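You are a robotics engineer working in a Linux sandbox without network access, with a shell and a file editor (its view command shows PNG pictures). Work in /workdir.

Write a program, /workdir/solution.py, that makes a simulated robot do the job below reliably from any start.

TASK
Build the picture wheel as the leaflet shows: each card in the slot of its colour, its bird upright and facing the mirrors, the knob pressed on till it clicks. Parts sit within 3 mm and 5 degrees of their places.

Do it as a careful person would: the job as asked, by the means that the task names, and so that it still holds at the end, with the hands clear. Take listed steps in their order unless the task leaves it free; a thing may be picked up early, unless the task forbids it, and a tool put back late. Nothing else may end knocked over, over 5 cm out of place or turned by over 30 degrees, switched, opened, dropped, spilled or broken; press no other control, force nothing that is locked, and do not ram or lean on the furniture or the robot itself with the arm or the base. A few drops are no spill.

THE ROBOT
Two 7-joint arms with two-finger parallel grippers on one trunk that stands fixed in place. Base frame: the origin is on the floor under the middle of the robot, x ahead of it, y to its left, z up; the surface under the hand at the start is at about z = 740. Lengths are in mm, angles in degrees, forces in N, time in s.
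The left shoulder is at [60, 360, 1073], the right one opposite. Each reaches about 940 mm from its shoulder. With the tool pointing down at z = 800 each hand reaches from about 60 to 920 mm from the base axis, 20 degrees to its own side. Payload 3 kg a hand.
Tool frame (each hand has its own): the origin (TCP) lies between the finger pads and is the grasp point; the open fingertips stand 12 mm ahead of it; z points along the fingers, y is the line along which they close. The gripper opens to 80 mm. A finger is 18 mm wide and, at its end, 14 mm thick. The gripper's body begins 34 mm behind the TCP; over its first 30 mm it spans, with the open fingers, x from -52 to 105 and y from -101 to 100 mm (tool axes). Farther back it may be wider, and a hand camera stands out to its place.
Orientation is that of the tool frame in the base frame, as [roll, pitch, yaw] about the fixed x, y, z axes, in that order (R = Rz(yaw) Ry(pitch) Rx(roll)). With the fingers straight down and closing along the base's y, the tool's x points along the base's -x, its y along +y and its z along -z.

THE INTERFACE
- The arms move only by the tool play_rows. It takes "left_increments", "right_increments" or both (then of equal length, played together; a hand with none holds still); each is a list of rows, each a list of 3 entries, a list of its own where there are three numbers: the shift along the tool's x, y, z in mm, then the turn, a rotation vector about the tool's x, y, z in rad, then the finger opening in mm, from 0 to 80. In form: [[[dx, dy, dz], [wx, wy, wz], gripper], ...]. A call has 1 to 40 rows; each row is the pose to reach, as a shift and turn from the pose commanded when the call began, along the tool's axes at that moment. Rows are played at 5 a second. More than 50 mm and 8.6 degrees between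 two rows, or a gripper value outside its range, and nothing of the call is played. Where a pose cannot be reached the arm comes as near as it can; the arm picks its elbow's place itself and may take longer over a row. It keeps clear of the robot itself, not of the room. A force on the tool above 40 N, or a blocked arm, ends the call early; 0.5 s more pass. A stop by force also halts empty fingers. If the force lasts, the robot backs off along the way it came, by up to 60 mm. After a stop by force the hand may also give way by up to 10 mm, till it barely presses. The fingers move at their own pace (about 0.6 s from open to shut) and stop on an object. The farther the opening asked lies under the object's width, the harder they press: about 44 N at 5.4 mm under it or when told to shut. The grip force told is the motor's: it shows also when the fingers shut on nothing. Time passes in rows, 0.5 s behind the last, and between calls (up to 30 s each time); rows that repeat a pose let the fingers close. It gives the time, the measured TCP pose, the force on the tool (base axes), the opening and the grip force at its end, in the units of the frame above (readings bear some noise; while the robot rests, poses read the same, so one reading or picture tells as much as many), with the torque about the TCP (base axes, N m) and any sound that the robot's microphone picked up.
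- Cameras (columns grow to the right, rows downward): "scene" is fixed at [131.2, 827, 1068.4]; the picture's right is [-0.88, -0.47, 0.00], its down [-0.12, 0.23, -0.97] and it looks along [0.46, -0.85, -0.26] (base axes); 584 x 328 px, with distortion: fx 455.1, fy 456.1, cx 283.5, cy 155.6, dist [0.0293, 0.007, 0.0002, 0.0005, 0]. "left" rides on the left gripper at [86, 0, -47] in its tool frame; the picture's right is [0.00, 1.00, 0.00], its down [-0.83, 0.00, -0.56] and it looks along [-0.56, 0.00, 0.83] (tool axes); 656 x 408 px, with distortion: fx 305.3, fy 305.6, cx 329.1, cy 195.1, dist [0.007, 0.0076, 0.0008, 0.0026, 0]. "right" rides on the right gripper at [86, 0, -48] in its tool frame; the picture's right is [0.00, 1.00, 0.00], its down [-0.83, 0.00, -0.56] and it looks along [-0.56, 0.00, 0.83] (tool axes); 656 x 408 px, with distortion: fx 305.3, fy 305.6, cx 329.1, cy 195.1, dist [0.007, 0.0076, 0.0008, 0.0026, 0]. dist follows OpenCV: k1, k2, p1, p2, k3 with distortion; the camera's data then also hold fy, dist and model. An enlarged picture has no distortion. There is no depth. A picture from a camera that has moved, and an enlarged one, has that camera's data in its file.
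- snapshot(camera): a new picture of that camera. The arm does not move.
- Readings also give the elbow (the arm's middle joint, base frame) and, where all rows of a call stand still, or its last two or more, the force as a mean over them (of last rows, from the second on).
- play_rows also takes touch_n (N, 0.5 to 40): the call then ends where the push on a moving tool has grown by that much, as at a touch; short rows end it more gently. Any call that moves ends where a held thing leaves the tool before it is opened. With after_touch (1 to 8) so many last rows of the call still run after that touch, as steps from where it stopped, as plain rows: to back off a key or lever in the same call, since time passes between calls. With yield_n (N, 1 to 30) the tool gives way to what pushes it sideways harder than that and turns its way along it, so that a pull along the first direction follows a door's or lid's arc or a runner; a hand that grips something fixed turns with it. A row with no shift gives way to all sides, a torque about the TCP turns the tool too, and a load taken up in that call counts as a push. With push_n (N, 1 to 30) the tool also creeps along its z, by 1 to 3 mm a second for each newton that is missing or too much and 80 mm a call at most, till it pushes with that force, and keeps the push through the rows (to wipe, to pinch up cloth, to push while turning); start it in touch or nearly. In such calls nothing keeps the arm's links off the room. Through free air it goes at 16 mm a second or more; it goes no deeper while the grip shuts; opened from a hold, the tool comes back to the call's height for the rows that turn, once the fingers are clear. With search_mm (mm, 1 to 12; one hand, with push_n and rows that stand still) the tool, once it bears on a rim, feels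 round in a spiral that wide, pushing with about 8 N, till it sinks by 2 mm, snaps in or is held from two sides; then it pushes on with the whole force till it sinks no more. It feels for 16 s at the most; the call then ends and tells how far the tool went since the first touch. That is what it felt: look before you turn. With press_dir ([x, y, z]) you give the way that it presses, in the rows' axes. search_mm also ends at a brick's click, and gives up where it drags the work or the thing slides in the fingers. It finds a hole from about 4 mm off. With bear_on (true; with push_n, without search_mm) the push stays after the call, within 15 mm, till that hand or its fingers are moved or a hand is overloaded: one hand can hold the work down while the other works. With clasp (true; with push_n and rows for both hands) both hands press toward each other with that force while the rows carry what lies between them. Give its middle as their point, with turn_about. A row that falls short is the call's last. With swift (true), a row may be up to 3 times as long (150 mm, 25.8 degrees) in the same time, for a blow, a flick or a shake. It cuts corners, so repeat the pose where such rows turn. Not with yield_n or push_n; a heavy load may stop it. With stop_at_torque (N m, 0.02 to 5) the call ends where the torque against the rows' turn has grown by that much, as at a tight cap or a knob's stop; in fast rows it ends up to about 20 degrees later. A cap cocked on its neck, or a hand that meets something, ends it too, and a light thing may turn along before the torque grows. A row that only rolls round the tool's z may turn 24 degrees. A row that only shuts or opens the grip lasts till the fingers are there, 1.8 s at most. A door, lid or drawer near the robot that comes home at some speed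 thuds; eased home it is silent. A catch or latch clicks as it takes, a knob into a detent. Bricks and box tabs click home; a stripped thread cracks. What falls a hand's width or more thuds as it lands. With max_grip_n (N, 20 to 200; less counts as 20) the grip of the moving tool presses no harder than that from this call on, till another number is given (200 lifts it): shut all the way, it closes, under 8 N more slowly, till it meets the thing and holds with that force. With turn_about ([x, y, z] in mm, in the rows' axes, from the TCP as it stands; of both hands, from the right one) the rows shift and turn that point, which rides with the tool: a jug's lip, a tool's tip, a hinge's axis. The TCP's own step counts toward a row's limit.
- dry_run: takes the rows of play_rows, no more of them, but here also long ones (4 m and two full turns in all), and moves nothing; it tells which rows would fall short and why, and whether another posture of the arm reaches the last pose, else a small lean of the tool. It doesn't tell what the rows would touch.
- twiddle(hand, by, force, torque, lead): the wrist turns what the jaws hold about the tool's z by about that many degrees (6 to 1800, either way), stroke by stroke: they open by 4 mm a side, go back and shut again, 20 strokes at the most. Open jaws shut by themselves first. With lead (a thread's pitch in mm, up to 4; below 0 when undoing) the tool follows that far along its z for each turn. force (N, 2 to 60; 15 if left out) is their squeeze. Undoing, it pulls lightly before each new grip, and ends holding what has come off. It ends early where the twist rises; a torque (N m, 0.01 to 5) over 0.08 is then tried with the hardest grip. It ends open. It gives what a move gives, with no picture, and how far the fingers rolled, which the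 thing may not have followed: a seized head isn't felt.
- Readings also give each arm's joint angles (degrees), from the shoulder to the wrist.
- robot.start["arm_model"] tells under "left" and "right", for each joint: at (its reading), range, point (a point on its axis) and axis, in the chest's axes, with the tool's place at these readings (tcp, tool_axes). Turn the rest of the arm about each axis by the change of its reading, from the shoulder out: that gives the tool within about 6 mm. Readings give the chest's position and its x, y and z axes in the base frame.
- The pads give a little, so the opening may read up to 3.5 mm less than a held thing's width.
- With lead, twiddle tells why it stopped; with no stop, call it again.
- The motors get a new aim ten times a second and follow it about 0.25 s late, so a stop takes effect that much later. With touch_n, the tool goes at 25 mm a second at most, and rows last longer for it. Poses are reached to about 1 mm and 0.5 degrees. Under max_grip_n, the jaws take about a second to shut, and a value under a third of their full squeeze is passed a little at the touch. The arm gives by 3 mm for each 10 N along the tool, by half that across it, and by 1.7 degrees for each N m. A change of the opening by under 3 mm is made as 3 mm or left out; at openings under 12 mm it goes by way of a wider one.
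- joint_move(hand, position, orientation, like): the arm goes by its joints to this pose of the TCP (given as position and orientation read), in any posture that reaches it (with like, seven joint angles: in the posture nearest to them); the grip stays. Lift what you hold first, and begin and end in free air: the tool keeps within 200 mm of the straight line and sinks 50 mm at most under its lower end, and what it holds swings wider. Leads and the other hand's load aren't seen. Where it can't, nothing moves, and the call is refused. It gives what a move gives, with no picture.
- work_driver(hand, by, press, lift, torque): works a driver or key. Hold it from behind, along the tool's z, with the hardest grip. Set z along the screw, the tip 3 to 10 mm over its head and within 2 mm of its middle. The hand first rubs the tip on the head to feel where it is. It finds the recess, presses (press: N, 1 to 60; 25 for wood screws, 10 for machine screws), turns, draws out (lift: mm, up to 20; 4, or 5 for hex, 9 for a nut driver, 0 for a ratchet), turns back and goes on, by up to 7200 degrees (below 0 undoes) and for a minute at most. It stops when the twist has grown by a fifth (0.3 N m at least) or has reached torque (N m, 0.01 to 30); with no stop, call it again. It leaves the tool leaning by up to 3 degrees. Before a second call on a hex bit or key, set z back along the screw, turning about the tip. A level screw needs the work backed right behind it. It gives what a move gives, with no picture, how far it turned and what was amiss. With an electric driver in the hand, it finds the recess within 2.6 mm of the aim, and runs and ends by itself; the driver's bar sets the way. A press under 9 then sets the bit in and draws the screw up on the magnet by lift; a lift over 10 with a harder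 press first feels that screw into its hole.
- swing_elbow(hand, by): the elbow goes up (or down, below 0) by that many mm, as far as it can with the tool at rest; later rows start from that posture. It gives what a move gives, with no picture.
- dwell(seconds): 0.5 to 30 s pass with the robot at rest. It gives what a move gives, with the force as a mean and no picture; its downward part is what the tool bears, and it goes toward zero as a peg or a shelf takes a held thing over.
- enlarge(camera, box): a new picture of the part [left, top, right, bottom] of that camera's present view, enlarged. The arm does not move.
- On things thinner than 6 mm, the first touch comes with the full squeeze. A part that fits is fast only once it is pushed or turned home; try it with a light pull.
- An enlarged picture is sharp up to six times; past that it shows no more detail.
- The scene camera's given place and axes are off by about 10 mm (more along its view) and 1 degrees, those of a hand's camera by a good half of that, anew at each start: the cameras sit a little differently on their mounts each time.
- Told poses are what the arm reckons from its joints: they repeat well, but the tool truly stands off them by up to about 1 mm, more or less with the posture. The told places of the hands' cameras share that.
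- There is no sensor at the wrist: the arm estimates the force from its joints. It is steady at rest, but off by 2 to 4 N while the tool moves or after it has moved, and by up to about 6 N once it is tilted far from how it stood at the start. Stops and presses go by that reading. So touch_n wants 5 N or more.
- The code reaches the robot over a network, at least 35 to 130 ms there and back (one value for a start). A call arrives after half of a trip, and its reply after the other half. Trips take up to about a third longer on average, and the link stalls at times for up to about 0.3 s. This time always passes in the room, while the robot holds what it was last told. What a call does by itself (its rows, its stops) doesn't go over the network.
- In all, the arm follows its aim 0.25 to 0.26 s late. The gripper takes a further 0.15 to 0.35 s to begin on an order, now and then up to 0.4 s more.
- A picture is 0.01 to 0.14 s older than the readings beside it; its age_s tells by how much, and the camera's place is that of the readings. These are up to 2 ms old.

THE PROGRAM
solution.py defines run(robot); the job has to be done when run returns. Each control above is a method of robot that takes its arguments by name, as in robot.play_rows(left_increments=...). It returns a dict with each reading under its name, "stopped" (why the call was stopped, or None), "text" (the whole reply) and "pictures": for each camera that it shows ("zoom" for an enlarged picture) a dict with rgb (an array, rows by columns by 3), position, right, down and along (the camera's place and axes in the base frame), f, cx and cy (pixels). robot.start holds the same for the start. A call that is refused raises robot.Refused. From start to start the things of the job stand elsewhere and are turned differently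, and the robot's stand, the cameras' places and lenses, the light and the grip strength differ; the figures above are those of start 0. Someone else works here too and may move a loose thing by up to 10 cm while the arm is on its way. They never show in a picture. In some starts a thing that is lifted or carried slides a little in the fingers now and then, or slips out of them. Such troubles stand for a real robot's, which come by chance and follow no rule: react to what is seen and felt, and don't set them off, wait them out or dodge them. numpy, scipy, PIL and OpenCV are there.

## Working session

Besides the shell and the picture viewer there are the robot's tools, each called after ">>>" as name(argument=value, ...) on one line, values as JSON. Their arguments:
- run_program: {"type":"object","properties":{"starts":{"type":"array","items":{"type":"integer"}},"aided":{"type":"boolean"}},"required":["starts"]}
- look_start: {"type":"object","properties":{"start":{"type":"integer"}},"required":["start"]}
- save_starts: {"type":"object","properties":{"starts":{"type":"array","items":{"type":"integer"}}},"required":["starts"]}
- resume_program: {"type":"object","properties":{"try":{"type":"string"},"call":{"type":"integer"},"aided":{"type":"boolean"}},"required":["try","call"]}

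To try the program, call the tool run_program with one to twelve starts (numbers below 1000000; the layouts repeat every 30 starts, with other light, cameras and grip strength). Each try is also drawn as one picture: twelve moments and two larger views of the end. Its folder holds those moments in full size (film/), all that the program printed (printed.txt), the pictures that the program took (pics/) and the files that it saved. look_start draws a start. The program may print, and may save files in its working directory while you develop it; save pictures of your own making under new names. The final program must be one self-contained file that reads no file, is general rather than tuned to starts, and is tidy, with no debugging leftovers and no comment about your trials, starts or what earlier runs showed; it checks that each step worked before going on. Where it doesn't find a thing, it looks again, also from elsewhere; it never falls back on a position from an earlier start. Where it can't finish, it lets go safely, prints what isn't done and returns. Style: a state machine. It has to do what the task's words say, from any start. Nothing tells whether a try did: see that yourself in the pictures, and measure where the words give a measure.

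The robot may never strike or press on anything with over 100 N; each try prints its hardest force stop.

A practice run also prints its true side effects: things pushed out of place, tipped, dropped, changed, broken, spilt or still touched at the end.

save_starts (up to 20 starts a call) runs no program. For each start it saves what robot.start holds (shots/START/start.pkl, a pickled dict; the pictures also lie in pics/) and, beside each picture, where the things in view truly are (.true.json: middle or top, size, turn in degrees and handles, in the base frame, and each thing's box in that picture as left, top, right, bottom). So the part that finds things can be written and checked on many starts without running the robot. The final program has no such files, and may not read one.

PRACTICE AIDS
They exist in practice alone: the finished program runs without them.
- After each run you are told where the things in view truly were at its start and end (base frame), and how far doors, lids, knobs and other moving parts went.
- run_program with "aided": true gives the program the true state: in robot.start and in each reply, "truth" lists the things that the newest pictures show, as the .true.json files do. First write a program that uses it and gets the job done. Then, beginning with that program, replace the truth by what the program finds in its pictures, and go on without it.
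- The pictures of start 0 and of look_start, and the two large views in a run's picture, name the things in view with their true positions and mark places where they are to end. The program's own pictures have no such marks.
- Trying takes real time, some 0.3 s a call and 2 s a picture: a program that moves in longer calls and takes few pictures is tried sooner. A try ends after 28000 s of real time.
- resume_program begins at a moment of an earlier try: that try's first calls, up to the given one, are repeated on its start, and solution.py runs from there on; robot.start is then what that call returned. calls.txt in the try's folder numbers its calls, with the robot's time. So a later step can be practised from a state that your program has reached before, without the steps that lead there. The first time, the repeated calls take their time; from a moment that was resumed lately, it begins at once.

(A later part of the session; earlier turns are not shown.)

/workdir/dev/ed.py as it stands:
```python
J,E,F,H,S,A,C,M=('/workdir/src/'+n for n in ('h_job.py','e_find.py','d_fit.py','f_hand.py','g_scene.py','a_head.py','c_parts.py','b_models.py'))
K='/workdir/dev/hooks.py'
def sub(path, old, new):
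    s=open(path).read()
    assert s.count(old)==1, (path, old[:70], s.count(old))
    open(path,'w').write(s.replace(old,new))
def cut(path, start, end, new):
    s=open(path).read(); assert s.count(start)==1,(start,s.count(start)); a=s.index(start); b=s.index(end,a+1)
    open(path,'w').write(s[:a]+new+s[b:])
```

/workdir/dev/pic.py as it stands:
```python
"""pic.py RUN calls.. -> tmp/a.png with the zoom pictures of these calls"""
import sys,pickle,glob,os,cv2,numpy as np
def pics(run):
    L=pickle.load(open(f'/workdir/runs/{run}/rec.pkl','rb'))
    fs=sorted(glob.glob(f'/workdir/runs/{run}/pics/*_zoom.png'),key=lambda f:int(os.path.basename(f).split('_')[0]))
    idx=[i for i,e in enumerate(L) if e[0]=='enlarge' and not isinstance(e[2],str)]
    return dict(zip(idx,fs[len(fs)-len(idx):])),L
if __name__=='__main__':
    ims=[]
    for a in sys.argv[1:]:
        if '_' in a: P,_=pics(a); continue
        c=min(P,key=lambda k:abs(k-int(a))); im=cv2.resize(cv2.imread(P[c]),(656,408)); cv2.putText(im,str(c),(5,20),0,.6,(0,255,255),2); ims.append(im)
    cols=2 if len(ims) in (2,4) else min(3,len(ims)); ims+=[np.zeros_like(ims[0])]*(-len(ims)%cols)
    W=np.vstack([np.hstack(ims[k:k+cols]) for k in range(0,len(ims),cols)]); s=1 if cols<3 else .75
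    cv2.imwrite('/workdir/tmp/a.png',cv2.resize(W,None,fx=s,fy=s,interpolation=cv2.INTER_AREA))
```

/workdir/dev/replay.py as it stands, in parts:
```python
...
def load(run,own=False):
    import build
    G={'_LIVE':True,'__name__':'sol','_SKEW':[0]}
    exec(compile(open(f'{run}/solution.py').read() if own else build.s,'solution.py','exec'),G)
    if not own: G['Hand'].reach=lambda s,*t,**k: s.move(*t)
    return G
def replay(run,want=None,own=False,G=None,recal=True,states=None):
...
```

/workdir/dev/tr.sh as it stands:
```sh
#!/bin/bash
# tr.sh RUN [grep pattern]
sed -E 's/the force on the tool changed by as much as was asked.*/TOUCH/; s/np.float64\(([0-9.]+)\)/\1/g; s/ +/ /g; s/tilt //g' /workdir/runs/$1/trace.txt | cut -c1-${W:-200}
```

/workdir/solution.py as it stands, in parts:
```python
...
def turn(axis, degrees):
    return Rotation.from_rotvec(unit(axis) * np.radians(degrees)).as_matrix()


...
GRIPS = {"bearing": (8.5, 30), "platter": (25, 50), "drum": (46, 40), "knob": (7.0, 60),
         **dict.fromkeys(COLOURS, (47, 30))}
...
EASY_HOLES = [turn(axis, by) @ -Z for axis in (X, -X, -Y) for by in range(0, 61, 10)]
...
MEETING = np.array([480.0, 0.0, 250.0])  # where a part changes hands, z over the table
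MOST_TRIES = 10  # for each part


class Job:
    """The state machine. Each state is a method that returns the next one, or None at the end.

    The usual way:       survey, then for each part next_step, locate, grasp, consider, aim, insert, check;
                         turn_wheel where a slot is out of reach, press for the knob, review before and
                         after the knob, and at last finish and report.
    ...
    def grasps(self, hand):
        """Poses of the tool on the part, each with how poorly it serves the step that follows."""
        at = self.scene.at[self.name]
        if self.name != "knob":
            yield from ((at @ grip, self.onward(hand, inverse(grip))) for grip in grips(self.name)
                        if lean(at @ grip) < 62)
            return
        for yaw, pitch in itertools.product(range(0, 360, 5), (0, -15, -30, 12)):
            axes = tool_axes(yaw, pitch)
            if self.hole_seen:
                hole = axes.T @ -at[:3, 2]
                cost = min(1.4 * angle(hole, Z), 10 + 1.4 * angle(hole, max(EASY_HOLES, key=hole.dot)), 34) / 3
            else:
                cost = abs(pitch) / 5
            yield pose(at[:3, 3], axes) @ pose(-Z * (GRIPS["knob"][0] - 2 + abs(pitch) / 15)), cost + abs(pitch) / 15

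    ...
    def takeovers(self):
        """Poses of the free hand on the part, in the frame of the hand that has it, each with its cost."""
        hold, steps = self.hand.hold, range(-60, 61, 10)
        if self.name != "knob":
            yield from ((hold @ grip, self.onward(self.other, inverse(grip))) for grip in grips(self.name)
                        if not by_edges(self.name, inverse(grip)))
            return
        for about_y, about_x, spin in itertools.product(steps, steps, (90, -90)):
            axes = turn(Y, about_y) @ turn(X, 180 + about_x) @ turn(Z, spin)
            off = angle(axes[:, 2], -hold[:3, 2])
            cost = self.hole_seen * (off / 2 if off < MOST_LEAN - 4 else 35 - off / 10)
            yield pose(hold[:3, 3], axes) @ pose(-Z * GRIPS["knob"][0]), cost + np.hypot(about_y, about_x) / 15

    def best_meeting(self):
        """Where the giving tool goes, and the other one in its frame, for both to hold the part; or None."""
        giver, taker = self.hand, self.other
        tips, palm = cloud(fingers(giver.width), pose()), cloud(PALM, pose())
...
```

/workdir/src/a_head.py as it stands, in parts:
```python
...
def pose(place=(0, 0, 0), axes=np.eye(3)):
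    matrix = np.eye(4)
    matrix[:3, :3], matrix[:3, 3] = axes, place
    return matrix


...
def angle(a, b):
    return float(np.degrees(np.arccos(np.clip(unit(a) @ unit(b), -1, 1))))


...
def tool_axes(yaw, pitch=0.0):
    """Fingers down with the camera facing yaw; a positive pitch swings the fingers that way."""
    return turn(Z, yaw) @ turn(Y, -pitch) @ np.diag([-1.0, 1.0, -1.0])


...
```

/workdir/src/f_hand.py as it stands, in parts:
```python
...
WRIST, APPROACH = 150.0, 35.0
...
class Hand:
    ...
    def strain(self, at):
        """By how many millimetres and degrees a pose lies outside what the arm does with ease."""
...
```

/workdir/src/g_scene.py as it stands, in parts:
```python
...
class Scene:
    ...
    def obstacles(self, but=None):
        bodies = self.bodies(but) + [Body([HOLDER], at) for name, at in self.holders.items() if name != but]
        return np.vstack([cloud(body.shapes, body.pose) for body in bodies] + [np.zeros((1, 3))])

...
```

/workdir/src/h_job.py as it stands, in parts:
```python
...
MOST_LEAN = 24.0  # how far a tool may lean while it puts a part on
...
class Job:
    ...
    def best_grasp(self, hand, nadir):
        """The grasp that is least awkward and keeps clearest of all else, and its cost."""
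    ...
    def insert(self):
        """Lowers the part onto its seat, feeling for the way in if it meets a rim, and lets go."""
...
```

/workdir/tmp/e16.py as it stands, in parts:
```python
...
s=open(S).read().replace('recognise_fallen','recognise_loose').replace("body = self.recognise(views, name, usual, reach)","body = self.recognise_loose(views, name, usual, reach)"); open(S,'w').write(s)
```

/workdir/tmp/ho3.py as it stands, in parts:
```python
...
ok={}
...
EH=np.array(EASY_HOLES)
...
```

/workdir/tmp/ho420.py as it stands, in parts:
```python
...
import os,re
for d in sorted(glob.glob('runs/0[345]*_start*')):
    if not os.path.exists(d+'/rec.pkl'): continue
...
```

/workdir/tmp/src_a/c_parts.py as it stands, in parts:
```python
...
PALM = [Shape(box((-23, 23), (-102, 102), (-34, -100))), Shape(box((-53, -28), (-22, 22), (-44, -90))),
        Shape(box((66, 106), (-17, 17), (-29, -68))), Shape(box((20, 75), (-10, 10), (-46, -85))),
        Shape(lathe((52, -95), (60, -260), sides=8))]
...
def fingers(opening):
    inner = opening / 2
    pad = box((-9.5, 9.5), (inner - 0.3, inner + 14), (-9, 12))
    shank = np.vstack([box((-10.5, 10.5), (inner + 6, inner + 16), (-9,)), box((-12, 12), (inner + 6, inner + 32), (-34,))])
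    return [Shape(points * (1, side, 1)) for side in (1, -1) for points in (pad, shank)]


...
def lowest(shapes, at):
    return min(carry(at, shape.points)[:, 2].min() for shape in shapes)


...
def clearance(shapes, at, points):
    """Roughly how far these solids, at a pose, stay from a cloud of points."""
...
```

```bash
cd /workdir && cat >> tmp/ho3.py <<'E'
print('product')
for lim in (600,900):
  for w in (3,4,5):
    N=[];F=[]
    ks=[k for k in ok if abs(k[0]*k[1])<=lim]
    for h in H:
        n=0
        while angle(h,Z)>=MOST_LEAN and n<6:
            def cost(k):
                g=ok[k][0].T@h; off=np.degrees(np.arccos(min(1,g[2]))); e=np.degrees(np.arccos(min(1,(EH@g).max())))
                return (off/2 if off<MOST_LEAN-4 else 20+e/w)+np.hypot(k[0],k[1])/15
            k=min(ks,key=cost); h=ok[k][0].T@h; n+=1
        N.append(n);F.append(angle(h,Z))
    print(lim,w,np.bincount(N),np.percentile(F,[50,90,99]).round(0))
E
python tmp/ho3.py | tail -7; cat dev/replay.py | head -60; W=200 dev/tr.sh 050_start420 | sed -n 240,262p
```

```text
product
600 3 [ 66 393 899  55  56  21  10] [ 5. 16. 22.]
600 4 [ 66 393 891  60  51  25  14] [ 5. 16. 22.]
600 5 [ 66 393 884  67  48  29  13] [ 5. 17. 22.]
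900 3 [ 66 413 934  56  26   4   1] [ 4. 16. 21.]
900 4 [ 66 413 921  64  28   5   3] [ 5. 16. 22.]
900 5 [ 66 413 906  75  34   2   4] [ 5. 16. 22.]
"""replay.py RUN [calls..] [own]: feeds a recorded run's replies to the present code, state by state from the recorded snapshots."""
import sys,pickle,glob,os,copy
import numpy as np, cv2
sys.path.insert(0,'/workdir/dev')
class End(BaseException): pass
def load(run,own=False):
    import build
    G={'_LIVE':True,'__name__':'sol','_SKEW':[0]}
    exec(compile(open(f'{run}/solution.py').read() if own else build.s,'solution.py','exec'),G)
    if not own: G['Hand'].reach=lambda s,*t,**k: s.move(*t)
    return G
def replay(run,want=None,own=False,G=None,recal=True,states=None):
    L=pickle.load(open(f'{run}/rec.pkl','rb')); G=G or load(run,own); S=pickle.load(open(f'{run}/snaps.pkl','rb'))
    fs=sorted(glob.glob(f'{run}/pics/*_zoom.png'),key=lambda f:int(os.path.basename(f).split('_')[0]))
    fs=fs[len(fs)-sum(1 for e in L if e[0]=='enlarge' and not isinstance(e[2],str)):]
    moved=lambda e: isinstance(e[2],dict) and 'left_position' in e[2] and e[0]!='enlarge'
    class R:
        class Refused(Exception): pass
        start=L[0][2]; n=0; extra=0; hi=0
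        def __getattr__(s,m):
            def call(**kw):
                if m=='dry_run' and L[min(s.n+1,len(L)-1)][0]!='dry_run': return {'text':''}
                if m!='enlarge' and (s.n>=s.hi or L[s.n+1][0]!=m or ('left_increments' in kw)!=('left_increments' in L[s.n+1][1])):
                    s.extra+=1
                    if s.extra>8: print('diverged at',s.n); raise End
                    G['_SKEW'][0]+=1
                    return dict([e[2] for e in L[:s.n+1] if moved(e)][-1],stopped=None)
                s.extra=0
                while m=='enlarge' and s.n<s.hi and L[s.n+1][0]!='enlarge':
                    s.n+=1; G['_SKEW'][0]-=1
                    if moved(L[s.n]): G['_JOB'].left.readings[0]=L[s.n][2]
                s.n+=1
                if s.n>s.hi or m=='enlarge' and kw['camera']!=L[s.n][1]['camera']: print('diverged (camera) at',s.n); raise End
                rep=L[s.n][2]
                if isinstance(rep,str): raise s.Refused(rep)
                rep=dict(rep)
                if m=='enlarge':
                    k=sum(1 for e in L[:s.n] if e[0]=='enlarge' and not isinstance(e[2],str))
                    rep['pictures']={'zoom':dict(rep['pictures']['zoom'],rgb=cv2.imread(fs[k])[...,::-1].copy())}
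                return rep
            return call
    mounts=None
    for i,(n,state,snap) in enumerate(S):
        hi=S[i+1][0] if i+1<len(S) else len(L)-1
        if hi==n or not hasattr(G['Job'],state): continue
        if want and not any(n<c<=hi for c in want): continue
        if states and state not in states: continue
        r=R(); r.n,r.hi=n,hi; G['_SKEW'][0]=0; rec=G['_Rec'](r); G['_LOG'][:]=L[:n+1]
        for k,e in enumerate(L[:n+1]):
            for t in (e[2].get('truth') or [] if isinstance(e[2],dict) else []): G['_TRUTH'][t['name']]=(t,k)
        j=G['_JOB']=G['_restore'](rec,copy.deepcopy(snap)); j.left.readings[0]=[e[2] for e in L[:n+1] if moved(e)][-1]
        if mounts:
            for h in (j.left,j.right): vars(h.mount).update(mounts[h.name])
        try: getattr(j,state)()
        except (End,G['Trouble']): pass
        if state=='survey' and recal and getattr(j,'calibrated',0): mounts={h.name:dict(vars(h.mount)) for h in (j.left,j.right)}
    return G
def draw(G,entry):
    n,views,bodies,q,among,errs=entry; out=[]
    for view,er in zip(views,errs):
[grasp knob] #432 t=738
 TROUBLE there is no way to take the knob #434 q [0.98]
[recover knob] #434 t=740
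[locate knob] #434 t=740
 measure knob True [509.3 -34.7 752.1] ERR [0.3 0.3 1.1] 0/59 q 0.98
 hole [1.1 7.4 6.6] alpha 131 score 0.06 59
 hole [ -0.5 -10. -0.2] alpha 89 score 0.02 59
[grasp knob] #438 t=755
 TROUBLE there is no way to take the knob #440 q [0.98]
[recover knob] #440 t=757
[locate knob] #440 t=757
 measure knob True [509.2 -34.7 751.7] ERR [0.2 0.3 0.7] 0/59 q 0.97
 hole [2.4 7. 6.7] alpha 132 score 0.05 59
 hole [-1.3 -9.9 -0.6] alpha 87 score 0.03 59
[grasp knob] #444 t=771
 TROUBLE there is no way to take the knob #446 q [0.97]
[recover knob] #446 t=774
[locate knob] #446 t=774
 measure knob True [509.5 -34.8 751.7] ERR [0.5 0.2 0.7] 0/59 q 0.99
 hole [2.5 7.2 6.5] alpha 131 score 0.04 59
 hole [-1.2 -9.9 -0.3] alpha 88 score 0.00 59
[grasp knob] #450 t=788
 TROUBLE there is no way to take the knob #452 q [0.99]
```

```bash
cd /workdir && cat > tmp/k420.py <<'E'
import sys,pickle,copy
sys.path.insert(0,'/workdir/dev')
import replay,numpy as np,itertools
run='runs/050_start420'
G=replay.load(run); globals().update({k:v for k,v in G.items() if not k.startswith('__')})
L=pickle.load(open(f'{run}/rec.pkl','rb')); S=pickle.load(open(f'{run}/snaps.pkl','rb'))
n,state,snap=[s for s in S if s[0]==432 and s[1]=='grasp'][0]
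class R:
    start=L[0][2]
    class Refused(Exception): pass
j=G['_restore'](R(),copy.deepcopy(snap)); j.left.readings[0]=[e[2] for e in L[:n+1] if isinstance(e[2],dict) and 'left_position' in e[2] and e[0]!='enlarge'][-1]
sc=j.scene; at=sc.at['knob']; print(at[:3,3],sc.at['foot'][:3,3],j.hole_seen,j.hand.name)
pts=sc.obstacles(but='knob')
for pitch in (0,-15,-30,-45,-60,12,30,45):
    best=(-99,)
    for yaw in range(0,360,5):
        tool=pose(at[:3,3],tool_axes(yaw,pitch))@pose(-Z*(5+abs(pitch)/15))
        room=min(clearance(fingers(38)+PALM,tool@pose(-Z*up),pts) for up in (0,APPROACH))
        best=max(best,(round(room,1),yaw,round(j.right.strain(tool)),round(j.left.strain(tool)),round(lowest(PALM,tool)-sc.table),round(lowest(fingers(38),tool)-sc.table,1)))
    print(pitch,best)
print(j.best_grasp(j.right,None)[0],j.best_grasp(j.left,None)[0])
E
python tmp/k420.py; python dev/pic.py 050_start420 434
```

```text
Traceback (most recent call last):
  File "/workdir/tmp/k420.py", line 6, in <module>
    L=pickle.load(open(f'{run}/rec.pkl','rb')); S=pickle.load(open(f'{run}/snaps.pkl','rb'))
                  ~~~~^^^^^^^^^^^^^^^^^^^^^^^
FileNotFoundError: [Errno 2] No such file or directory: '<function run at 0x7f5d8d0ebba0>/rec.pkl'
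```

View /workdir/tmp/a.png

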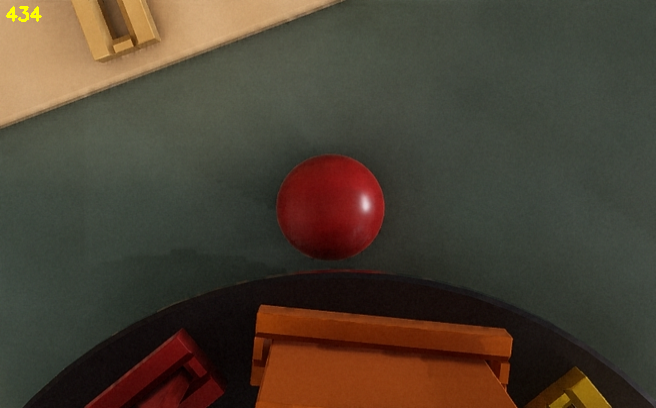

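```bash
cd /workdir && sed -i 's/^run=/RUN=/; s/load(run)/load(RUN)/; s/{run}/{RUN}/g' tmp/k420.py && python tmp/k420.py
```

```text
[509.2 -34.7 751.8] [531.1  58.4 739.7] True right
0 (np.float64(-3.5), 80, 0, 16, 46, np.float64(5.2))
-15 (np.float64(-8.0), 225, 0, 0, 45, np.float64(3.9))
-30 (np.float64(-8.2), 275, 16, 0, 30, np.float64(3.1))
-45 (np.float64(-5.4), 310, 0, 0, 11, np.float64(2.6))
-60 (np.float64(-1.4), 210, 31, 0, -7, np.float64(2.4))
12 (np.float64(-12.2), 115, 0, 9, 24, np.float64(4.1))
30 (np.float64(-0.5), 90, 0, 27, -10, np.float64(3.1))
45 (np.float64(7.3), 95, 0, 28, -37, np.float64(2.6))
inf inf
```

```bash
cd /workdir && cp -r src src_bak9 && cat > tmp/e30.py <<'E'
import sys; sys.path.insert(0,'/workdir/dev')
from ed import *
sub(J,'''        for about_y, about_x, spin in itertools.product(steps, steps, (90, -90)):
            axes = turn(Y, about_y) @ turn(X, 180 + about_x) @ turn(Z, spin)
            off = angle(axes[:, 2], -hold[:3, 2])
            cost = self.hole_seen * (off / 2 if off < MOST_LEAN - 4 else 35 - off / 10)
            yield pose(hold[:3, 3], axes) @ pose(-Z * GRIPS["knob"][0]), cost + np.hypot(about_y, about_x) / 15
''','''        for about_y, about_x, spin in itertools.product(steps, steps, (90, -90)):
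            if abs(about_y * about_x) > 900:  # tilted far both ways, the fingers of the two hands catch on each other
                continue
            axes = turn(Y, about_y) @ turn(X, 180 + about_x) @ turn(Z, spin)
            hole = axes.T @ -hold[:3, 2]
            cost = angle(hole, Z) / 2 if angle(hole, Z) < MOST_LEAN - 4 else 20 + unease(hole) / 3
            yield (pose(hold[:3, 3], axes) @ pose(-Z * GRIPS["knob"][0]),
                   self.hole_seen * cost + np.hypot(about_y, about_x) / 15)
''')
sub(J,'''10 + 1.4 * angle(hole, max(EASY_HOLES, key=hole.dot)), 34)''','''10 + 1.4 * unease(hole), 34)''')
sub(J,'''MOST_TRIES = 10  # for each part

''','''MOST_TRIES = 10  # for each part


def unease(hole):
    """The angle between a way of the knob's hole and the nearest easy one."""
    return angle(hole, max(EASY_HOLES, key=hole.dot))

''')
E
python tmp/e30.py && python dev/build.py && grep -n "def unease" -B4 -A6 solution.py; grep -l "hand_over knob" runs/0[34]*/trace.txt | xargs grep -c "hand_over knob" | grep -v ":1$" | tr '\n' ' '
```

```text
2089 lines
1166-MEETING = np.array([480.0, 0.0, 250.0])  # where a part changes hands, z over the table
1167-MOST_TRIES = 10  # for each part
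1168-
1169-
1170:def unease(hole):
1171-    """The angle between a way of the knob's hole and the nearest easy one."""
1172-    return angle(hole, max(EASY_HOLES, key=hole.dot))
1173-
1174-
1175-class Job:
1176-    """The state machine. Each state is a method that returns the next one, or None at the end.
runs/030_start28/trace.txt:2 runs/032_start68/trace.txt:2 runs/033_start90/trace.txt:2 runs/033_start95/trace.txt:2 runs/034_start120/trace.txt:2 runs/041_start180/trace.txt:2 runs/045_start425/trace.txt:2 
```

>>> run_program(starts=[450,480,455,458,478,453], aided=true)

```text
start 450: the program ran to its end; ended at 721 s after 447 calls; force stops 0; side effects: none; picture: runs/051_start450/film.png
truly, at the start (base frame, mm): walnut wheel foot middle [531.0, 58.0, 799.0], turned 46.0 degrees; brass bearing middle [464.0, 347.0, 753.0], turned -64.0 degrees; slotted platter middle [625.0, 348.0, 762.0], turned -46.0 degrees; mirror drum middle [623.0, -138.0, 779.0], turned -11.0 degrees; red bird card middle [551.0, -157.0, 774.0], turned -84.0 degrees; orange bird card middle [487.0, -218.0, 774.0], turned -84.0 degrees; yellow bird card middle [562.0, -264.0, 774.0], turned -84.0 degrees; green bird card middle [476.0, -110.0, 774.0], turned -84.0 degrees; teal bird card middle [492.0, -271.0, 774.0], turned -84.0 degrees; blue bird card middle [556.0, -211.0, 774.0], turned -84.0 degrees; purple bird card middle [481.0, -164.0, 774.0], turned -84.0 degrees; pink bird card middle [545.0, -103.0, 774.0], turned -84.0 degrees; ball knob middle [389.0, -161.0, 751.0], turned 48.0 degrees; bird card board middle [578.0, -181.0, 748.0], turned -84.0 degrees; platter board middle [590.0, 349.0, 750.0], turned -91.0 degrees; picture wheel leaflet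 middle [920.0, 41.0, 873.0], turned -91.0 degrees
truly, at the end (base frame, mm): walnut wheel foot middle [532.0, 58.0, 799.0], turned 46.0 degrees; brass bearing middle [531.0, 58.0, 775.0], turned -19.0 degrees; slotted platter middle [532.0, 58.0, 794.0], turned -153.0 degrees; mirror drum middle [532.0, 58.0, 817.0], turned 116.0 degrees; red bird card middle [564.0, -4.0, 812.0], turned -153.0 degrees; orange bird card middle [511.0, -8.0, 812.0], turned 162.0 degrees; yellow bird card middle [470.0, 26.0, 812.0], turned 117.0 degrees; green bird card middle [465.0, 79.0, 812.0], turned 72.0 degrees; teal bird card middle [500.0, 120.0, 812.0], turned 27.0 degrees; blue bird card middle [554.0, 125.0, 812.0], turned -18.0 degrees; purple bird card middle [594.0, 90.0, 812.0], turned -63.0 degrees; pink bird card middle [598.0, 37.0, 812.0], turned -108.0 degrees; ball knob middle [532.0, 58.0, 861.0], turned -18.0 degrees; platter board middle [590.0, 349.0, 750.0], turned -91.0 degrees; bird card board middle [577.0, -182.0, 748.0], turned -85.0 degrees
The picture wheel is built.
calls 448 clock 721.0 cpu 41

start 480: the program ran to its end; ended at 669 s after 424 calls; force stops 0; side effects: none; picture: runs/051_start480/film.png
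truly, at the start (base frame, mm): walnut wheel foot middle [531.0, 58.0, 799.0], turned 46.0 degrees; brass bearing middle [464.0, 347.0, 753.0], turned -64.0 degrees; slotted platter middle [625.0, 348.0, 762.0], turned -46.0 degrees; mirror drum middle [623.0, -138.0, 779.0], turned -11.0 degrees; red bird card middle [551.0, -157.0, 774.0], turned -84.0 degrees; orange bird card middle [486.0, -218.0, 774.0], turned -84.0 degrees; yellow bird card middle [561.0, -265.0, 774.0], turned -84.0 degrees; green bird card middle [476.0, -110.0, 774.0], turned -84.0 degrees; teal bird card middle [492.0, -272.0, 774.0], turned -84.0 degrees; blue bird card middle [556.0, -211.0, 774.0], turned -84.0 degrees; purple bird card middle [481.0, -164.0, 774.0], turned -84.0 degrees; pink bird card middle [545.0, -103.0, 774.0], turned -84.0 degrees; ball knob middle [389.0, -161.0, 751.0], turned 48.0 degrees; bird card board middle [578.0, -181.0, 748.0], turned -84.0 degrees; platter board middle [590.0, 348.0, 750.0], turned -91.0 degrees; picture wheel leaflet middle [920.0, 41.0, 873.0], turned -91.0 degrees
truly, at the end (base frame, mm): walnut wheel foot middle [531.0, 58.0, 799.0], turned 46.0 degrees; slotted platter middle [531.0, 58.0, 794.0], turned -156.0 degrees; mirror drum middle [531.0, 57.0, 817.0], turned 158.0 degrees; red bird card middle [560.0, -6.0, 812.0], turned -156.0 degrees; orange bird card middle [506.0, -8.0, 812.0], turned 159.0 degrees; yellow bird card middle [468.0, 29.0, 812.0], turned 114.0 degrees; green bird card middle [466.0, 82.0, 812.0], turned 69.0 degrees; teal bird card middle [502.0, 121.0, 812.0], turned 24.0 degrees; blue bird card middle [556.0, 123.0, 812.0], turned -21.0 degrees; purple bird card middle [595.0, 86.0, 812.0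], turned -66.0 degrees; pink bird card middle [597.0, 33.0, 812.0], turned -111.0 degrees; ball knob middle [531.0, 58.0, 861.0], turned -17.0 degrees; platter board middle [590.0, 348.0, 750.0], turned -91.0 degrees; bird card board middle [576.0, -181.0, 748.0], turned -84.0 degrees
The picture wheel is built.
calls 425 clock 668.5 cpu 35

start 455: the program ran to its end; ended at 733 s after 455 calls; force stops 0; side effects: none; picture: runs/051_start455/film.png
truly, at the start (base frame, mm): walnut wheel foot middle [518.0, 30.0, 799.0], turned -124.0 degrees; brass bearing middle [419.0, 358.0, 753.0], turned -105.0 degrees; slotted platter middle [549.0, 323.0, 762.0], turned -60.0 degrees; mirror drum middle [551.0, -103.0, 779.0], turned 1.0 degrees; red bird card middle [495.0, -177.0, 774.0], turned -89.0 degrees; orange bird card middle [426.0, -233.0, 774.0], turned -89.0 degrees; yellow bird card middle [497.0, -285.0, 774.0], turned -89.0 degrees; green bird card middle [424.0, -125.0, 774.0], turned -89.0 degrees; teal bird card middle [427.0, -287.0, 774.0], turned -89.0 degrees; blue bird card middle [496.0, -231.0, 774.0], turned -89.0 degrees; purple bird card middle [425.0, -179.0, 774.0], turned -89.0 degrees; pink bird card middle [494.0, -123.0, 774.0], turned -89.0 degrees; ball knob middle [584.0, -326.0, 751.0], turned 90.0 degrees; bird card board middle [520.0, -204.0, 748.0], turned -89.0 degrees; platter board middle [516.0, 332.0, 750.0], turned -105.0 degrees; picture wheel leaflet middle [901.0, 42.0, 873.0], turned -78.0 degrees
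truly, at the end (base frame, mm): walnut wheel foot middle [518.0, 30.0, 799.0], turned -124.0 degrees; brass bearing middle [518.0, 30.0, 775.0], turned -68.0 degrees; slotted platter middle [518.0, 30.0, 794.0], turned -156.0 degrees; mirror drum middle [518.0, 30.0, 817.0], turned 68.0 degrees; red bird card middle [547.0, -34.0, 812.0], turned -156.0 degrees; orange bird card middle [493.0, -35.0, 812.0], turned 159.0 degrees; yellow bird card middle [454.0, 1.0, 812.0], turned 114.0 degrees; green bird card middle [452.0, 55.0, 812.0], turned 69.0 degrees; teal bird card middle [489.0, 94.0, 812.0], turned 24.0 degrees; blue bird card middle [543.0, 96.0, 812.0], turned -21.0 degrees; purple bird card middle [582.0, 59.0, 812.0], turned -66.0 degrees; pink bird card middle [583.0, 6.0, 812.0], turned -112.0 degrees; ball knob middle [518.0, 30.0, 861.0], turned -17.0 degrees; platter board middle [516.0, 332.0, 750.0], turned -105.0 degrees; bird card board middle [520.0, -204.0, 748.0], turned -89.0 degrees
bearing: the bearing slipped out of the fingers
The picture wheel is built.
calls 456 clock 732.8 cpu 40

start 458: the program ran to its end; ended at 666 s after 431 calls; force stops 0; side effects: none; picture: runs/051_start458/film.png
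truly, at the start (base frame, mm): walnut wheel foot middle [631.0, 74.0, 799.0], turned -63.0 degrees; brass bearing middle [535.0, 428.0, 753.0], turned 176.0 degrees; slotted platter middle [679.0, 315.0, 762.0], turned -52.0 degrees; mirror drum middle [736.0, -70.0, 775.0], turned 81.0 degrees; red bird card middle [605.0, -183.0, 774.0], turned -90.0 degrees; orange bird card middle [535.0, -237.0, 774.0], turned -90.0 degrees; yellow bird card middle [605.0, -291.0, 774.0], turned -90.0 degrees; green bird card middle [535.0, -129.0, 774.0], turned -90.0 degrees; teal bird card middle [535.0, -291.0, 774.0], turned -90.0 degrees; blue bird card middle [605.0, -237.0, 774.0], turned -90.0 degrees; purple bird card middle [535.0, -183.0, 774.0], turned -90.0 degrees; pink bird card middle [605.0, -129.0, 774.0], turned -90.0 degrees; ball knob middle [466.0, -206.0, 751.0], turned -78.0 degrees; platter board middle [644.0, 320.0, 750.0], turned -97.0 degrees; bird card board middle [630.0, -210.0, 748.0], turned -90.0 degrees; picture wheel leaflet middle [968.0, 166.0, 873.0], turned -92.0 degrees
truly, at the end (base frame, mm): walnut wheel foot middle [631.0, 74.0, 799.0], turned -63.0 degrees; brass bearing middle [631.0, 74.0, 775.0], turned 176.0 degrees; slotted platter middle [631.0, 73.0, 794.0], turned -155.0 degrees; mirror drum middle [631.0, 73.0, 817.0], turned -157.0 degrees; red bird card middle [661.0, 10.0, 812.0], turned -155.0 degrees; orange bird card middle [607.0, 7.0, 812.0], turned 160.0 degrees; yellow bird card middle [568.0, 43.0, 812.0], turned 115.0 degrees; green bird card middle [565.0, 97.0, 812.0], turned 70.0 degrees; teal bird card middle [602.0, 137.0, 812.0], turned 25.0 degrees; blue bird card middle [656.0, 139.0, 812.0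], turned -20.0 degrees; purple bird card middle [695.0, 102.0, 812.0], turned -65.0 degrees; pink bird card middle [697.0, 49.0, 812.0], turned -110.0 degrees; ball knob middle [631.0, 74.0, 861.0], turned 178.0 degrees; platter board middle [644.0, 320.0, 750.0], turned -98.0 degrees; bird card board middle [627.0, -210.0, 748.0], turned -90.0 degrees
The picture wheel is built.
calls 432 clock 666.5 cpu 47

start 478: the program ran to its end; ended at 676 s after 421 calls; force stops 0; side effects: none; picture: runs/051_start478/film.png
truly, at the start (base frame, mm): walnut wheel foot middle [437.0, 39.0, 799.0], turned 23.0 degrees; brass bearing middle [397.0, 344.0, 753.0], turned -87.0 degrees; slotted platter middle [532.0, 350.0, 762.0], turned -42.0 degrees; mirror drum middle [554.0, -113.0, 779.0], turned -86.0 degrees; red bird card middle [465.0, -178.0, 774.0], turned -91.0 degrees; orange bird card middle [394.0, -231.0, 774.0], turned -91.0 degrees; yellow bird card middle [464.0, -286.0, 774.0], turned -91.0 degrees; green bird card middle [396.0, -123.0, 774.0], turned -91.0 degrees; teal bird card middle [394.0, -285.0, 774.0], turned -91.0 degrees; blue bird card middle [464.0, -232.0, 774.0], turned -91.0 degrees; purple bird card middle [395.0, -177.0, 774.0], turned -91.0 degrees; pink bird card middle [466.0, -124.0, 774.0], turned -91.0 degrees; ball knob middle [589.0, -329.0, 751.0], turned 163.0 degrees; bird card board middle [490.0, -205.0, 748.0], turned -91.0 degrees; picture wheel leaflet middle [812.0, -51.0, 873.0], turned -70.0 degrees; platter board middle [497.0, 349.0, 750.0], turned -87.0 degrees
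truly, at the end (base frame, mm): walnut wheel foot middle [437.0, 39.0, 799.0], turned 23.0 degrees; brass bearing middle [437.0, 39.0, 775.0], turned -46.0 degrees; slotted platter middle [437.0, 39.0, 794.0], turned -155.0 degrees; mirror drum middle [437.0, 39.0, 817.0], turned 113.0 degrees; red bird card middle [468.0, -24.0, 812.0], turned -155.0 degrees; orange bird card middle [414.0, -27.0, 812.0], turned 161.0 degrees; yellow bird card middle [374.0, 9.0, 812.0], turned 115.0 degrees; green bird card middle [371.0, 62.0, 812.0], turned 70.0 degrees; teal bird card middle [408.0, 103.0, 812.0], turned 25.0 degrees; blue bird card middle [461.0, 105.0, 812.0], turned -19.0 degrees; purple bird card middle [500.0, 69.0, 812.0], turned -65.0 degrees; pink bird card middle [503.0, 16.0, 812.0], turned -109.0 degrees; ball knob middle [437.0, 39.0, 861.0], turned 57.0 degrees; platter board middle [497.0, 349.0, 750.0], turned -87.0 degrees; bird card board middle [488.0, -205.0, 748.0], turned -91.0 degrees
The picture wheel is built.
calls 422 clock 676.4 cpu 37

start 453: the program ran to its end; ended at 697 s after 439 calls; force stops 0; side effects: none; picture: runs/051_start453/film.png
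truly, at the start (base frame, mm): walnut wheel foot middle [485.0, 90.0, 799.0], turned -63.0 degrees; brass bearing middle [486.0, 319.0, 753.0], turned -91.0 degrees; slotted platter middle [620.0, 315.0, 762.0], turned -46.0 degrees; mirror drum middle [651.0, -201.0, 779.0], turned -152.0 degrees; red bird card middle [562.0, -189.0, 774.0], turned -89.0 degrees; orange bird card middle [493.0, -245.0, 774.0], turned -89.0 degrees; yellow bird card middle [564.0, -297.0, 774.0], turned -89.0 degrees; green bird card middle [491.0, -137.0, 774.0], turned -89.0 degrees; teal bird card middle [494.0, -299.0, 774.0], turned -89.0 degrees; blue bird card middle [563.0, -243.0, 774.0], turned -89.0 degrees; purple bird card middle [492.0, -191.0, 774.0], turned -89.0 degrees; pink bird card middle [561.0, -135.0, 774.0], turned -89.0 degrees; ball knob middle [705.0, -382.0, 751.0], turned -104.0 degrees; bird card board middle [587.0, -216.0, 748.0], turned -89.0 degrees; platter board middle [585.0, 316.0, 750.0], turned -91.0 degrees
truly, at the end (base frame, mm): walnut wheel foot middle [485.0, 90.0, 799.0], turned -63.0 degrees; brass bearing middle [485.0, 89.0, 775.0], turned -52.0 degrees; slotted platter middle [485.0, 90.0, 794.0], turned -156.0 degrees; mirror drum middle [485.0, 90.0, 817.0], turned 24.0 degrees; red bird card middle [514.0, 26.0, 812.0], turned -155.0 degrees; orange bird card middle [460.0, 25.0, 812.0], turned 159.0 degrees; yellow bird card middle [421.0, 61.0, 812.0], turned 114.0 degrees; green bird card middle [419.0, 114.0, 812.0], turned 69.0 degrees; teal bird card middle [456.0, 154.0, 812.0], turned 24.0 degrees; blue bird card middle [509.0, 156.0, 812.0], turned -21.0 degrees; purple bird card middle [549.0, 119.0, 812.0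], turned -66.0 degrees; pink bird card middle [550.0, 65.0, 812.0], turned -110.0 degrees; ball knob middle [485.0, 90.0, 861.0], turned 176.0 degrees; platter board middle [585.0, 316.0, 750.0], turned -91.0 degrees; bird card board middle [587.0, -216.0, 748.0], turned -89.0 degrees
The picture wheel is built.
calls 440 clock 697.4 cpu 40
```

```bash
cd /workdir && grep -h "meeting" runs/051_*/trace.txt | cut -c1-120; sed -i "s#runs/0\[345\]\*_start\*#runs/051_start*#" tmp/ho420.py && python tmp/ho420.py; cat tmp/post.py | head -40; python dev/sum.py 051 | cut -c1-220 | head -30
```

```text
  meeting: giver yaw 5 lean 61, taker yaw -89 lean 61 alpha 89 -> 127
  meeting: giver yaw -111 lean 96, taker yaw 26 lean 96 alpha 127 -> 4
  meeting: giver yaw 9 lean 61, taker yaw -99 lean 61 alpha 123 -> 3
  meeting: giver yaw -266 lean 70, taker yaw -4 lean 70 alpha 31 -> 171
  meeting: giver yaw 0 lean 85, taker yaw 90 lean 85 alpha 171 -> 1
  meeting: giver yaw 15 lean 90, taker yaw -105 lean 90 alpha 178 -> 2
  meeting: giver yaw -266 lean 70, taker yaw -4 lean 70 alpha 33 -> 173
  meeting: giver yaw 0 lean 85, taker yaw 90 lean 85 alpha 173 -> 3
  meeting: giver yaw 5 lean 61, taker yaw -89 lean 61 alpha 89 -> 126
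  meeting: giver yaw -111 lean 96, taker yaw 26 lean 96 alpha 126 -> 4
051_start450 393 wg 22 wk 23 ang 120 clear -0.7 -0.5 0.1 moved 0.7 0.7 None 
051_start450 406 wg 23 wk 23 ang 129 clear -0.8 0.2 2.6 moved 0.1 0.1 None 
051_start453 399 wg 23 wk 22 ang 120 clear -0.4 -0.4 -0.4 moved 0.0 0.0 None 
051_start455 405 wg 23 wk 23 ang 140 clear 0.0 6.5 6.5 moved 0.5 0.5 None 
051_start455 420 wg 23 wk 23 ang 170 clear 0.6 6.4 7.0 moved 0.2 0.2 None 
051_start458 391 wg 22 wk 22 ang 180 clear 0.6 6.3 6.4 moved 0.2 0.3 None 
051_start478 372 wg 22 wk 22 ang 140 clear -0.4 5.9 5.9 moved 0.2 0.1 None 
051_start478 382 wg 22 wk 22 ang 170 clear 0.6 5.6 6.4 moved 0.2 0.3 None 
051_start480 375 wg 22 wk 23 ang 119 clear 0.4 1.1 1.1 moved 0.4 0.3 None 
051_start480 385 wg 23 wk 23 ang 129 clear 0.6 1.3 1.5 moved 0.0 0.1 None 
import pickle,glob,sys,numpy as np,collections
n=collections.Counter()
for d in sorted(sum([glob.glob(f'/workdir/runs/{n_}_start*') for n_ in sys.argv[1:]],[])):
    L=pickle.load(open(d+'/rec.pkl','rb')); S=pickle.load(open(d+'/snaps.pkl','rb')); prev=L[0][2]; was={'left':0,'right':0}; ref=0
    for i,(m,kw,r) in enumerate(L):
        st=[s[1] for s in S if s[0]<max(i,1)][-1]
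        if m=='joint_move':
            n['jm']+=1; h=kw['hand']
            if isinstance(r,str):
                ref+=1
                if ref<2: print(d[-12:],i,st,'REFUSED',h[0],np.round(prev[h+'_position']).astype(int),np.round(prev[h+'_orientation']).astype(int),np.round(prev[h+'_joint angles']).astype(int),'->',np.round(kw['position']).astype(int))
        if not isinstance(r,dict) or 'left_position' not in r or m=='enlarge': continue
        for h in was:
            j=r[h+'_joint angles']; bad=(j[5]<-5 and abs(j[4])>50) or abs(j[4])>135
            if bad and not was[h]: print(d[-12:],i,st,h[0],np.round(prev[h+'_position']).astype(int),np.round(prev[h+'_orientation']).astype(int),'j56',np.round(prev[h+'_joint angles'][4:6]).astype(int),'=>',np.round(r[h+'_position']).astype(int),np.round(r[h+'_orientation']).astype(int),np.round(j).astype(int))
            was[h]=bad
        prev=r
print(n)
== 051_start450 t=721 cards off 0.9 yaw 0 tilt 0 | drum -1 z817 | knob z861 | elbow 9 short 0 feel 2 setdown 0 str 0 tw 2
== 051_start453 t=697 cards off 1.3 yaw 1 tilt 0 | drum 0 z817 | knob z861 | elbow 9 short 0 feel 2 setdown 0 str 3 tw 1
== 051_start455 t=733 cards off 1.1 yaw 1 tilt 0 | drum -1 z817 | knob z861 | elbow 10 short 0 feel 1 setdown 0 str 1 tw 1
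     #47 left [421.0, 357.1, 786.3] F [-2.4, -0.3, -0.6] w 12.8 stopped in row 4 (left hand): the held thing left the tool; the commanded pose is now the measured one
     TROUBLE the bearing slipped out of the fingers #47 q [0.91]
== 051_start458 t=666 cards off 1.7 yaw 0 tilt 0 | drum -2 z817 | knob z861 | elbow 5 short 0 feel 3 setdown 0 str 2 tw 1
== 051_start478 t=676 cards off 1.5 yaw 1 tilt 0 | drum -2 z817 | knob z861 | elbow 12 short 0 feel 2 setdown 0 str 0 tw 1
== 051_start480 t=668 cards off 1.1 yaw 0 tilt 0 | drum -1 z817 | knob z861 | elbow 11 short 0 feel 2 setdown 0 str 0 tw 1
```

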